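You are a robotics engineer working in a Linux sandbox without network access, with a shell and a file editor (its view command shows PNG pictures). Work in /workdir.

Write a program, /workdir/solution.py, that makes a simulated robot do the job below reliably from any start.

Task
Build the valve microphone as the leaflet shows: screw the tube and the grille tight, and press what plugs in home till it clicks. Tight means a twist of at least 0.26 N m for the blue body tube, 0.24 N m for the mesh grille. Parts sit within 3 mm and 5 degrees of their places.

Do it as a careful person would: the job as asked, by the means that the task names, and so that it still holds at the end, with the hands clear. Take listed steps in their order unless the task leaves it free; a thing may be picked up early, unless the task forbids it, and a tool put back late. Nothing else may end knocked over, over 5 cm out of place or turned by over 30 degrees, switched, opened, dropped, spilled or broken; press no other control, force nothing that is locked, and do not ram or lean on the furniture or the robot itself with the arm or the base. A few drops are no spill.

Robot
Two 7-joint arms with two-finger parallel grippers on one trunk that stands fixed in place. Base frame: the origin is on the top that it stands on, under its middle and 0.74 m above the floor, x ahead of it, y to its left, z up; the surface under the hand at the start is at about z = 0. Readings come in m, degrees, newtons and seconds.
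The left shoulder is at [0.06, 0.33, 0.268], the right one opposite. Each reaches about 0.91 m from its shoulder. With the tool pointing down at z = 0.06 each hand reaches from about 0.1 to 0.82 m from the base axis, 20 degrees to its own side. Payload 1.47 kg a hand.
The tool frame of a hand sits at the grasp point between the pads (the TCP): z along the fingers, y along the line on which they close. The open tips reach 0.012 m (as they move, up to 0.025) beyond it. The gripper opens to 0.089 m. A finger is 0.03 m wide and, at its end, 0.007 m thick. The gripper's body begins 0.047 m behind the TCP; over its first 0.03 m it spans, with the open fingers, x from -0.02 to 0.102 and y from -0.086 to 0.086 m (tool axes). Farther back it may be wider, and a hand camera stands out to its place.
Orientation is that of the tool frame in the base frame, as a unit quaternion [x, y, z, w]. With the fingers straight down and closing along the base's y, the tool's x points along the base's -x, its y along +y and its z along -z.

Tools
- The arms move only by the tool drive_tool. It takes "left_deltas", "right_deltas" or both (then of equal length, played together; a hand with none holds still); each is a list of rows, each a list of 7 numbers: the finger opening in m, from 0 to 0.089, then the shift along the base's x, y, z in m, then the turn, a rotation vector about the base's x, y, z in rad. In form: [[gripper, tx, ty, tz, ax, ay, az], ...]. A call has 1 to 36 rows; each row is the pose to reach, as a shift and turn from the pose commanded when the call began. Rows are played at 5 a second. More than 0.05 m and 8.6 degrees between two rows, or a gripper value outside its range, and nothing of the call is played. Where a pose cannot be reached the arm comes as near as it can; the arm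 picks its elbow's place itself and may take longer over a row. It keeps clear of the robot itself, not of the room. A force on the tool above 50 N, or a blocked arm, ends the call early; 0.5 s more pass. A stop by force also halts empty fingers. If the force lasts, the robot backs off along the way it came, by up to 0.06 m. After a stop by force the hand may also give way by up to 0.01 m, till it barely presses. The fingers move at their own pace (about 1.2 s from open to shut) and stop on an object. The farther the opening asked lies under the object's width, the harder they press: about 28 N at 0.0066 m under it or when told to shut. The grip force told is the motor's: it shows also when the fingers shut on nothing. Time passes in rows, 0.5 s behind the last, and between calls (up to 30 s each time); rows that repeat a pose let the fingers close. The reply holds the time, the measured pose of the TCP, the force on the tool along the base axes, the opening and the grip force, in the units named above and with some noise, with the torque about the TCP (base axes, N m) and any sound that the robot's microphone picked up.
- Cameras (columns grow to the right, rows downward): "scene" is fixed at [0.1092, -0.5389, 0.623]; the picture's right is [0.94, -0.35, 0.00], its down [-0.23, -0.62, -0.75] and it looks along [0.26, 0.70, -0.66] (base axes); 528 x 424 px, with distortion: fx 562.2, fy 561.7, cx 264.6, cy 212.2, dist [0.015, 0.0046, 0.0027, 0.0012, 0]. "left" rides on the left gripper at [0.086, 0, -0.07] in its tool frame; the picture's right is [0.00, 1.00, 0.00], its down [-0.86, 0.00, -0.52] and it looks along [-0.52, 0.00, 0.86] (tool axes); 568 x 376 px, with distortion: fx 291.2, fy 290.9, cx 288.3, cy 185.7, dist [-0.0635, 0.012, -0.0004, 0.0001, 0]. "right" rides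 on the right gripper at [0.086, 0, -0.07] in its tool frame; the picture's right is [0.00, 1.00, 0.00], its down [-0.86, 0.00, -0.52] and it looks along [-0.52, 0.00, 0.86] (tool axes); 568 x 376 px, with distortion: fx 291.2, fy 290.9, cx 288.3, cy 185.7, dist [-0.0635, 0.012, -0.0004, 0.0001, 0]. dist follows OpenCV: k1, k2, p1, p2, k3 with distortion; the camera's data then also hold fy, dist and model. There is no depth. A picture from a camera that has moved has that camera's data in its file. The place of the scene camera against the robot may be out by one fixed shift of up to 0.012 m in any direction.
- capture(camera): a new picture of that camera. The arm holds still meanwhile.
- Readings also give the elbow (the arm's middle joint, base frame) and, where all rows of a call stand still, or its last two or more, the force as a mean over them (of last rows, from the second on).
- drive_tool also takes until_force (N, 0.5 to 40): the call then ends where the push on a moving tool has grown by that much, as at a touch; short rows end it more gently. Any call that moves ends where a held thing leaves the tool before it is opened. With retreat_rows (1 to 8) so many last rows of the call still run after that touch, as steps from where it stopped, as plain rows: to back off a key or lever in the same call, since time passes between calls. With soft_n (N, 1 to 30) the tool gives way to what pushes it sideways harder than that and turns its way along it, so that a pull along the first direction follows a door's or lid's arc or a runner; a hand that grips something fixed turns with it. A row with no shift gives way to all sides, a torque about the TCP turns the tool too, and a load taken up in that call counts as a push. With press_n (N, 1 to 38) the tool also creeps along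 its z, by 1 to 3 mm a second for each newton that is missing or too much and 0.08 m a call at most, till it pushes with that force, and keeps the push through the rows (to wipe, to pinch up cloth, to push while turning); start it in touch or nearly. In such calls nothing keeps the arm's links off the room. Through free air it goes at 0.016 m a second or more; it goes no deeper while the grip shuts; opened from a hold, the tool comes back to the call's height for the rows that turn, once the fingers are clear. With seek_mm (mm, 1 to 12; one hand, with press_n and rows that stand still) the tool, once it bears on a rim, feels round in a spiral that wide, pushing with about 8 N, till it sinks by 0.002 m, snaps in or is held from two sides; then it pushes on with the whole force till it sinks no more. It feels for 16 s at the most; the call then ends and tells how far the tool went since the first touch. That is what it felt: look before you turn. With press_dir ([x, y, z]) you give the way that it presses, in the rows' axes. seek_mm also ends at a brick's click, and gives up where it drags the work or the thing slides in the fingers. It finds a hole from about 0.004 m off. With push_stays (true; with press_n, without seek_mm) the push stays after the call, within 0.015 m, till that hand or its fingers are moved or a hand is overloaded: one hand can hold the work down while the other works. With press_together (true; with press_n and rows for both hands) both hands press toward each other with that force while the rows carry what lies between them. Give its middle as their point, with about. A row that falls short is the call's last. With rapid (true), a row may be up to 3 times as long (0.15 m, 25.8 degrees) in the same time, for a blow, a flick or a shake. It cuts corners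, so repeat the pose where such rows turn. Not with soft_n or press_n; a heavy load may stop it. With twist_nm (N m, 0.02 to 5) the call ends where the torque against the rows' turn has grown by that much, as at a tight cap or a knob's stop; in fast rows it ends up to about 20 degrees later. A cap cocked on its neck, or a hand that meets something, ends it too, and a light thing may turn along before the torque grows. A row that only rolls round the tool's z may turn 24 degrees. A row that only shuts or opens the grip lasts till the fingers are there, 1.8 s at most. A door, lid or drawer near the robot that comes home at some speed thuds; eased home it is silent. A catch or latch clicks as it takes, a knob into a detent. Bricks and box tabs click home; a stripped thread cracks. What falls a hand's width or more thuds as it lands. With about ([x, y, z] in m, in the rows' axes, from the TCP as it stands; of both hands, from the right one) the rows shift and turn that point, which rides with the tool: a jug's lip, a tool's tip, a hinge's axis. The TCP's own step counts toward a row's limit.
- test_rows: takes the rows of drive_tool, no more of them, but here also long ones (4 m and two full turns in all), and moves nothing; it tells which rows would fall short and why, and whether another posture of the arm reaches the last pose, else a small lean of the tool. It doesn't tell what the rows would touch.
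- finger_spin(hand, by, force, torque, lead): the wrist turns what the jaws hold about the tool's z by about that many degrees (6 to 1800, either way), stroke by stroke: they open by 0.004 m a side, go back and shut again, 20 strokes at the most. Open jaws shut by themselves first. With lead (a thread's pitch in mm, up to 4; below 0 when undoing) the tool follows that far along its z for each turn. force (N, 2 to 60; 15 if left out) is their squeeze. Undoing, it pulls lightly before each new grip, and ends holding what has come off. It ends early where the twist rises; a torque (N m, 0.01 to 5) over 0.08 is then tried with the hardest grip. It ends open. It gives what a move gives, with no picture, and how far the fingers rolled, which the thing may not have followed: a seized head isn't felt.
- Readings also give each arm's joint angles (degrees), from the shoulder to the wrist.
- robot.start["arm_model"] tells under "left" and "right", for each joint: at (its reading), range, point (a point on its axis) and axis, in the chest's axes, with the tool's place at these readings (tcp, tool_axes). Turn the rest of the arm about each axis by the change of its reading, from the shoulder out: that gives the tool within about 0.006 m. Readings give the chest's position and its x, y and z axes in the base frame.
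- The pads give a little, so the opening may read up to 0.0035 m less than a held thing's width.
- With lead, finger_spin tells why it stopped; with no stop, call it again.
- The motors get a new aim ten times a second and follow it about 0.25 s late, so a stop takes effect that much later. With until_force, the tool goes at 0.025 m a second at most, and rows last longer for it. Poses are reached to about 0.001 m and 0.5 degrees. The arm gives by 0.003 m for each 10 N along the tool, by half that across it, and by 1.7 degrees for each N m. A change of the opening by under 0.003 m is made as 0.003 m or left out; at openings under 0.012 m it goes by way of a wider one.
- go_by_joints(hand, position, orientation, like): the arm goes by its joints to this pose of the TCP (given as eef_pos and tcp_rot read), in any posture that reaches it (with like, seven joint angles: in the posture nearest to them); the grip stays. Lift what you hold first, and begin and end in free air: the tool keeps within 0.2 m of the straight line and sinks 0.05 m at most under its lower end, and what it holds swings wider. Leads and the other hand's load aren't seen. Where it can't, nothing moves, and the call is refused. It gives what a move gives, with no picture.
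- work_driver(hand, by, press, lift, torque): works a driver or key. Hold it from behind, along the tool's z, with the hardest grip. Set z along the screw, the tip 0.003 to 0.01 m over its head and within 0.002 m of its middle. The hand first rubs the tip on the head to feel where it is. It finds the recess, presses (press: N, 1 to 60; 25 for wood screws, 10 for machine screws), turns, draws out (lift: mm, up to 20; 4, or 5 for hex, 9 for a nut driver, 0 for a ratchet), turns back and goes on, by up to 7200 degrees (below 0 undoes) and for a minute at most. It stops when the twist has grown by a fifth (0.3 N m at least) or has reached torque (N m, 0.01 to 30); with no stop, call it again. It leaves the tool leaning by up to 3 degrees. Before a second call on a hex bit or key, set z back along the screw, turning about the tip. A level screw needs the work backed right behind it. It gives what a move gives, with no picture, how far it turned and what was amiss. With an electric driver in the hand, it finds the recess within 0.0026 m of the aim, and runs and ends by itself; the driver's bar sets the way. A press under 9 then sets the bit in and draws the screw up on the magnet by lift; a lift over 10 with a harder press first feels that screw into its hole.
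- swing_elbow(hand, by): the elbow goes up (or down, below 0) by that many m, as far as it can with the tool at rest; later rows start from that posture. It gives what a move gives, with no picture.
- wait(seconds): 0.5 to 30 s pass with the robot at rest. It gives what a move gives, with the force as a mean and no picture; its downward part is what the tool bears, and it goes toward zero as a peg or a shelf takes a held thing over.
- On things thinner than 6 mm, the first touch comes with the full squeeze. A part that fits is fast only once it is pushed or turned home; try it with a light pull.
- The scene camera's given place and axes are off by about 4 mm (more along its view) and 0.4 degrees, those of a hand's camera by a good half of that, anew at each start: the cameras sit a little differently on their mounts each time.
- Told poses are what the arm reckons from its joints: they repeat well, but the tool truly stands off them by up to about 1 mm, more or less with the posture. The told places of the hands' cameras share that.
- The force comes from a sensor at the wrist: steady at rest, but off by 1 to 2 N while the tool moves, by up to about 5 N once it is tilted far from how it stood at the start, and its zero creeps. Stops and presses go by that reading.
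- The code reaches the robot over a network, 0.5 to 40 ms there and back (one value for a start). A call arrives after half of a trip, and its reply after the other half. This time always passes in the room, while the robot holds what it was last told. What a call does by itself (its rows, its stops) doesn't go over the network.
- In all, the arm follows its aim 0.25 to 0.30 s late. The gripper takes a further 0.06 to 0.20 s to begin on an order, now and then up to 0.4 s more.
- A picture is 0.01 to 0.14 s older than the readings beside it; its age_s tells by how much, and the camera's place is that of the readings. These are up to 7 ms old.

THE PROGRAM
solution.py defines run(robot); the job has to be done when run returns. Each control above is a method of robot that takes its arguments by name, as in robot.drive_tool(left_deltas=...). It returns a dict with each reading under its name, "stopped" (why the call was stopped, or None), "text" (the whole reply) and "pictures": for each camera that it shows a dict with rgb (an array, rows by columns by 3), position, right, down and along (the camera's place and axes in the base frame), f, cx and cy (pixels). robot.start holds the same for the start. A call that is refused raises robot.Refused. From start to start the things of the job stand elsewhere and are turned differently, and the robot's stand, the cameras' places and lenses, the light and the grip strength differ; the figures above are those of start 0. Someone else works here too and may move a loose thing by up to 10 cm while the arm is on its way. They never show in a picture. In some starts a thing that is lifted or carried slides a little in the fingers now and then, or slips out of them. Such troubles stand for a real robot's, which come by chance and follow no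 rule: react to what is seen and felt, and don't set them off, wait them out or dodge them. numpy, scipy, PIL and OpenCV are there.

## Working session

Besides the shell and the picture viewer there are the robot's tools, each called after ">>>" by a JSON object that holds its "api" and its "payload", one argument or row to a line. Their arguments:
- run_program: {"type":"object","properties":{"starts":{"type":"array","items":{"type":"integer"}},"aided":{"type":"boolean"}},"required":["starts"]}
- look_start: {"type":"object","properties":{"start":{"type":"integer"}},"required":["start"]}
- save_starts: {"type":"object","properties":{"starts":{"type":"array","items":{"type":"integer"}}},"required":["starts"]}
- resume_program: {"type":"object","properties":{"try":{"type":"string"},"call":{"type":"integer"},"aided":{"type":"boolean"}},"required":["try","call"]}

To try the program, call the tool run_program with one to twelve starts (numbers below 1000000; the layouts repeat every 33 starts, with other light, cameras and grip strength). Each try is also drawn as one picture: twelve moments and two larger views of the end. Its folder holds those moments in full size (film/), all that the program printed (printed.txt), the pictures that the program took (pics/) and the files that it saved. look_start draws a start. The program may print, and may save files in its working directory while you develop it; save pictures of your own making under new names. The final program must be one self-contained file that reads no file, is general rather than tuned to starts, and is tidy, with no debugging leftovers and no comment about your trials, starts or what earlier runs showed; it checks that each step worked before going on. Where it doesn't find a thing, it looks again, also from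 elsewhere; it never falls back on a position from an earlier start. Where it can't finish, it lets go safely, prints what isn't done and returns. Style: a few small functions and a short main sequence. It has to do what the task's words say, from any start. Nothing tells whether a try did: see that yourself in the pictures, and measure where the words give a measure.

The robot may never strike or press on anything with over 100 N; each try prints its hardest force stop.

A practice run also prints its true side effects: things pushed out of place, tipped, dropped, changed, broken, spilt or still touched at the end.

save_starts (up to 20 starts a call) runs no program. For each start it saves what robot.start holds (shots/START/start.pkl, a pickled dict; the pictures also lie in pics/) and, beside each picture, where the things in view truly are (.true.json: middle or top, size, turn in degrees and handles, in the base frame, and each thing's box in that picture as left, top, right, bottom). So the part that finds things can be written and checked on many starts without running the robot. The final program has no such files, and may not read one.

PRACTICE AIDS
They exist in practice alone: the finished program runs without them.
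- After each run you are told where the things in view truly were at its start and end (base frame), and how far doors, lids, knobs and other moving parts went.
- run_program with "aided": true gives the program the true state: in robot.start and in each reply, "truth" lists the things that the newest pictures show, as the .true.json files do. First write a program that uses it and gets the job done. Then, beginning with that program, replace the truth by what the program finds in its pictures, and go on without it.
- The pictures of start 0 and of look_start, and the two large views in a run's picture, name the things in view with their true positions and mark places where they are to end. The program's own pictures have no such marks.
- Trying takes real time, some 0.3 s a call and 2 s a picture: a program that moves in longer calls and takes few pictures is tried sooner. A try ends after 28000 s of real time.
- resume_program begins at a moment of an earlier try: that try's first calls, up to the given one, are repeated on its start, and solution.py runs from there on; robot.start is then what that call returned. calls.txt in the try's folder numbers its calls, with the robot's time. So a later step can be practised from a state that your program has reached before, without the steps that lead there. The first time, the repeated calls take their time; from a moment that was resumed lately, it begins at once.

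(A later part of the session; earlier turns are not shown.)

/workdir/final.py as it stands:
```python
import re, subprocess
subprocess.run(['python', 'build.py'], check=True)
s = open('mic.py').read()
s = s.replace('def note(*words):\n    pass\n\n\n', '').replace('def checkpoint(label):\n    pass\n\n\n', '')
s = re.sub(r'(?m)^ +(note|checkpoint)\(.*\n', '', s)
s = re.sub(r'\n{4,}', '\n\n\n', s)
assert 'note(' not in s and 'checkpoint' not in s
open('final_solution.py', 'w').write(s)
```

>>> {"api": "resume_program", "payload": {
  "try": "046_start236",
  "call": 756
}}

```text
start 236: the program ran to its end; ended at 2248 s after 593 calls; force stops 0; side effects: none; picture: runs/048_start236/film.png
truly, at the start (base frame, m): microphone base middle [0.263, 0.0, 0.042], turned 121.0 degrees; rubber ring middle [0.314, 0.293, 0.013], turned -123.0 degrees; brass ring middle [0.2, -0.18, 0.013], turned -90.0 degrees; copper transformer middle [0.349, 0.22, 0.016], turned 44.0 degrees; red capacitor middle [0.332, 0.173, 0.014], turned 166.0 degrees; glass valve middle [0.218, 0.314, 0.017], turned -165.0 degrees; circuit board middle [0.265, 0.176, 0.013], turned -26.0 degrees; blue body tube middle [0.32, -0.18, 0.057], turned -90.0 degrees; gold capsule middle [0.273, -0.345, 0.015], turned -15.0 degrees; mesh grille middle [0.22, -0.412, 0.03], turned -107.0 degrees; metal post middle [0.32, -0.247, 0.072], turned -90.0 degrees; pop screen middle [0.32, -0.33, 0.062], turned -90.0 degrees; microphone leaflet middle [0.495, -0.02, 0.133], turned -86.0 degrees; beige parts board middle [0.26, 0.235, 0.011], turned -90.0 degrees; purple parts board middle [0.26, -0.255, 0.017], turned -90.0 degrees; teal t-shirt middle [0.564, 0.482, 0.048],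 its own corners (two of the hem, then the upper outer ends) [[0.47, 0.474, 0.008], [0.575, 0.501, 0.006], [0.483, 0.353, 0.016], [0.495, 0.542, 0.005]], the middle of its top edge [0.675, 0.45, 0.009], 12% lying open
truly, at the end (base frame, m): microphone base middle [0.261, -0.002, 0.042], turned 118.0 degrees; rubber ring middle [0.26, -0.002, 0.065], turned 160.0 degrees; brass ring middle [0.261, -0.002, 0.152], turned 29.0 degrees; circuit board middle [0.261, -0.002, 0.125], turned -63.0 degrees; blue body tube middle [0.261, -0.002, 0.117], turned -71.0 degrees; gold capsule middle [0.297, -0.282, 0.015], turned -13.0 degrees; mesh grille middle [0.435, -0.494, 0.027], turned -22.0 degrees; metal post middle [0.32, -0.247, 0.072], turned -90.0 degrees; pop screen middle [0.32, -0.33, 0.062], turned -90.0 degrees; cream basket middle [0.572, 0.6, 0.04], turned -90.0 degrees; teal t-shirt middle [0.564, 0.482, 0.048], its own corners (two of the hem, then the upper outer ends) [[0.47, 0.474, 0.008], [0.575, 0.501, 0.006], [0.483, 0.353, 0.016], [0.495, 0.542, 0.005]], the middle of its top edge [0.675, 0.45, 0.009], 12% lying open
capsule: no hand reaches the capsule
capsule: no hand reaches the capsule
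drag from [ 0.304 -0.263  0.015]
to [ 0.257 -0.277  0.015]
capsule: no hand reaches the capsule
drag from [ 0.302 -0.264  0.015]
capsule: the right arm finds no way
drag from [ 0.302 -0.263  0.016]
to [ 0.255 -0.279  0.015]
capsule: the capsule is not where it was
drag from [ 0.303 -0.264  0.015]
capsule: the right arm finds no way
drag from [ 0.302 -0.264  0.015]
to [ 0.252 -0.283  0.015]
capsule: no hand reaches the capsule
capsule: no hand reaches the capsule
capsule: no hand reaches the capsule
capsule: the capsule is not where it was
False
```

```bash
cd /workdir; export OMP_NUM_THREADS=1; cp solution_10of12.py solution.py; rm -r src; cp -r src_ctx13 src; python final.py; md5sum solution.py final_solution.py runs/046_start264/solution.py; python lint.py solution.py; python -c "import solution; print(solution.run)"; grep -c "^def run" solution.py
python inner.py 046 239:0.328,0.062 241:0.279,0.203 243:0.273,0.142 245:0.249,-0.035 247:0.364,-0.037 249:0.358,-0.157 252:0.273,-0.138 258:0.229,-0.038 260:0.2,-0.073 264:0.232,0.174
python - <<'E'
import cv2, numpy as np
t = []
for s in (239, 241, 243, 245, 247, 249, 252, 258, 260, 264):
    import glob
    f = sorted(glob.glob(f'/workdir/runs/046_start{s}/film/*.png'))[-1]
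    t.append(cv2.putText(cv2.resize(cv2.imread(f), (370, 297), interpolation=cv2.INTER_AREA), str(s), (4, 20), 0, .7, (0, 255, 255), 2))
cv2.imwrite('/workdir/v/b.png', np.vstack([np.hstack(t[:5]), np.hstack(t[5:])]))
E
```

```text
efd584b51600e9933daa3dd60d30f174  solution.py
efd584b51600e9933daa3dd60d30f174  final_solution.py
efd584b51600e9933daa3dd60d30f174  runs/046_start264/solution.py
unused def run
triple blanks 0 max line 147 lines 2069
<function run at 0x7fa3b6a11440>
1
```

View /workdir/v/a.png

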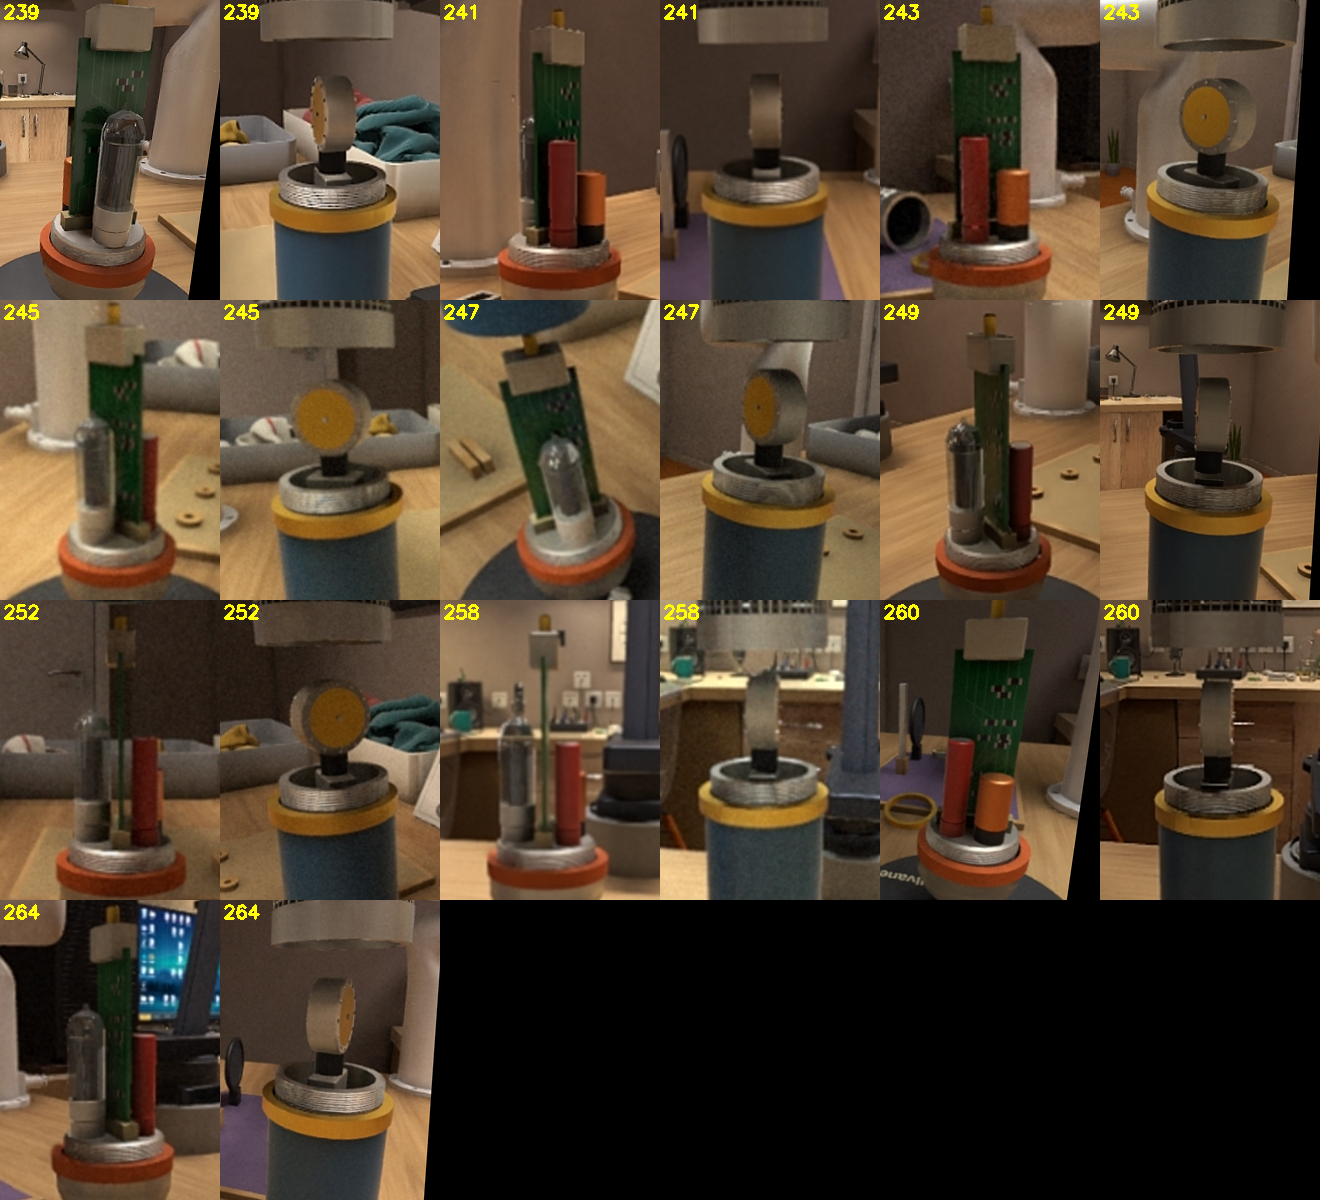

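View /workdir/v/b.png

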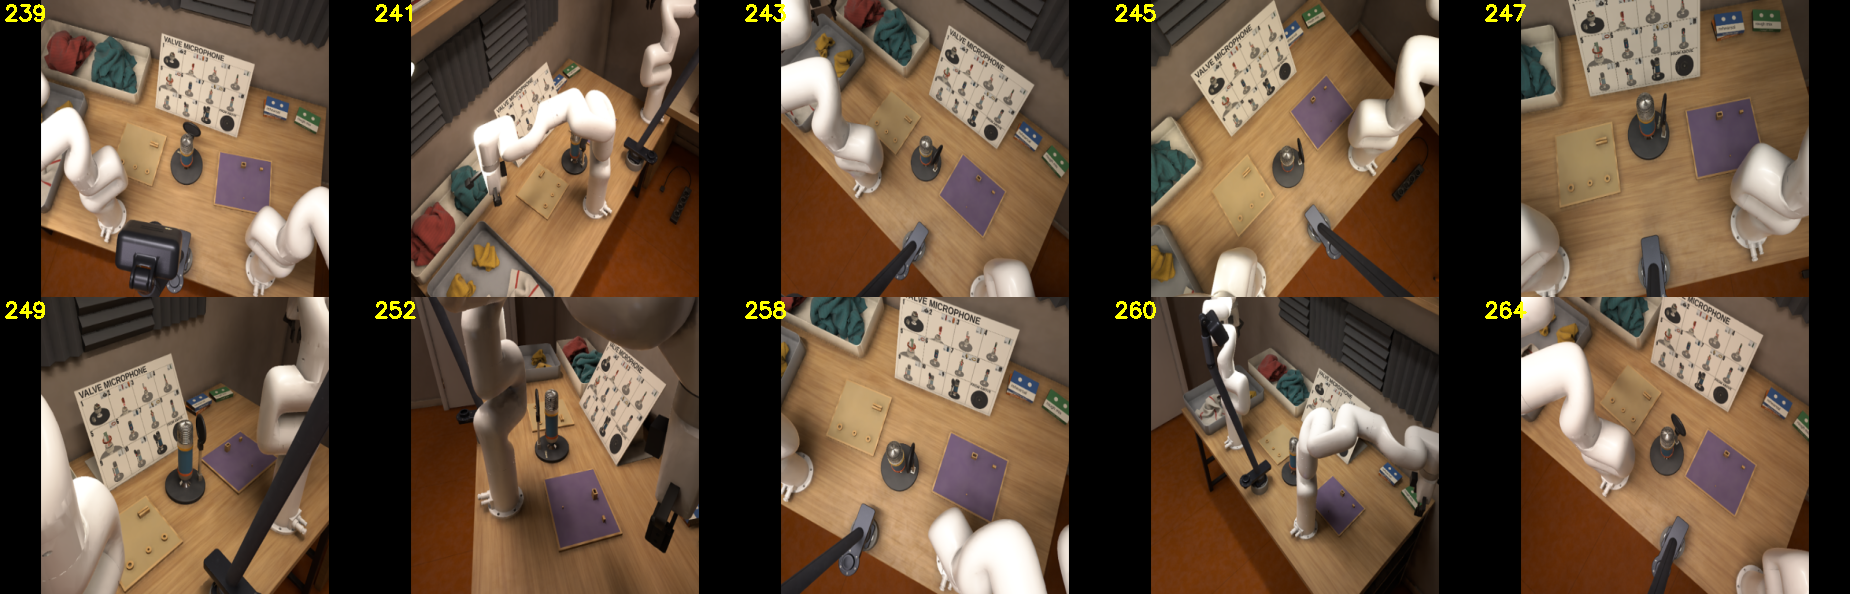

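```bash
cd /workdir; python - <<'E'
import glob, json, cv2, numpy as np
for f in glob.glob('shots/29/pics/*.true.json'):
    t = json.load(open(f)); t = t if isinstance(t, list) else next(v for v in t.values() if isinstance(v, list))
    print([(x.get('name'), x.get('middle')) for x in t if 'basket' in str(x.get('name'))])
fs = sorted(glob.glob('runs/046_start260/film/*.png'))
ims = [cv2.putText(cv2.resize(cv2.imread(f)[60:260, 0:220], None, fx=1.3, fy=1.3), f.split('/')[-1][:-4], (4, 18), 0, .6, (0, 255, 255), 2) for f in fs]
cv2.imwrite('v/a.png', np.vstack([np.hstack(ims[:6]), np.hstack(ims[6:12])]))
E
md5sum solution.py
```

```text
[]
[]
[]
efd584b51600e9933daa3dd60d30f174  solution.py
```

View /workdir/v/a.png

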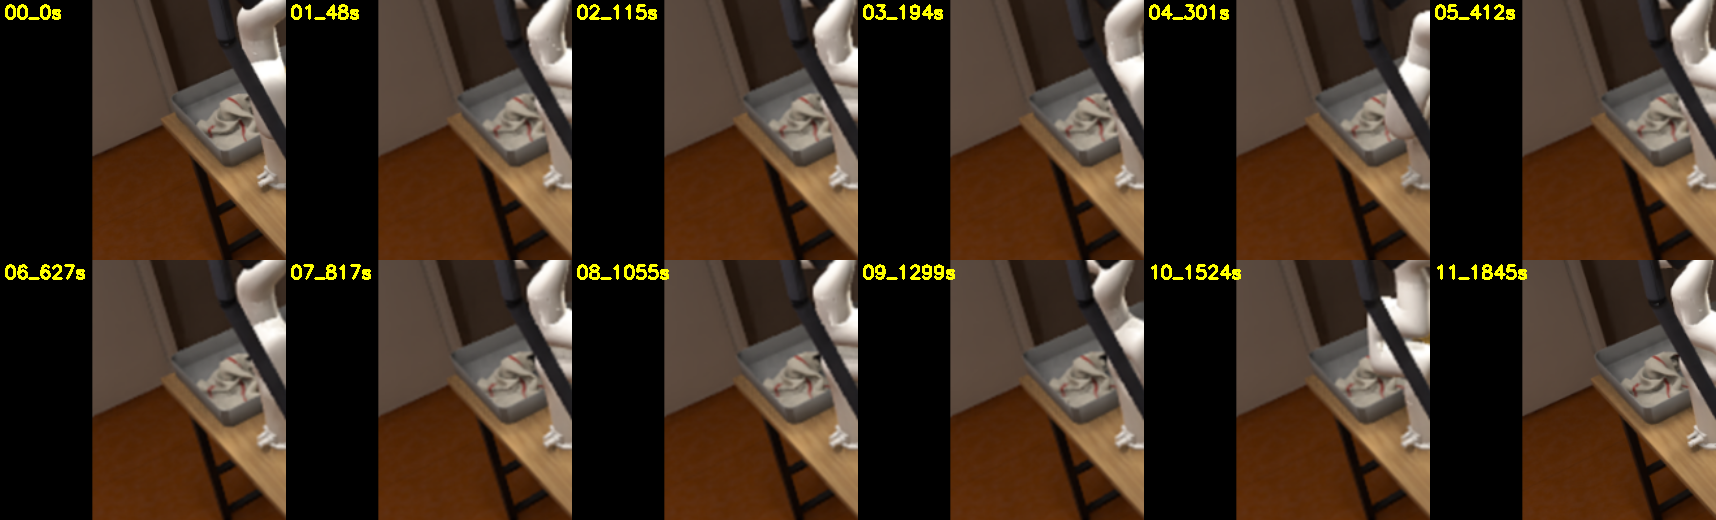

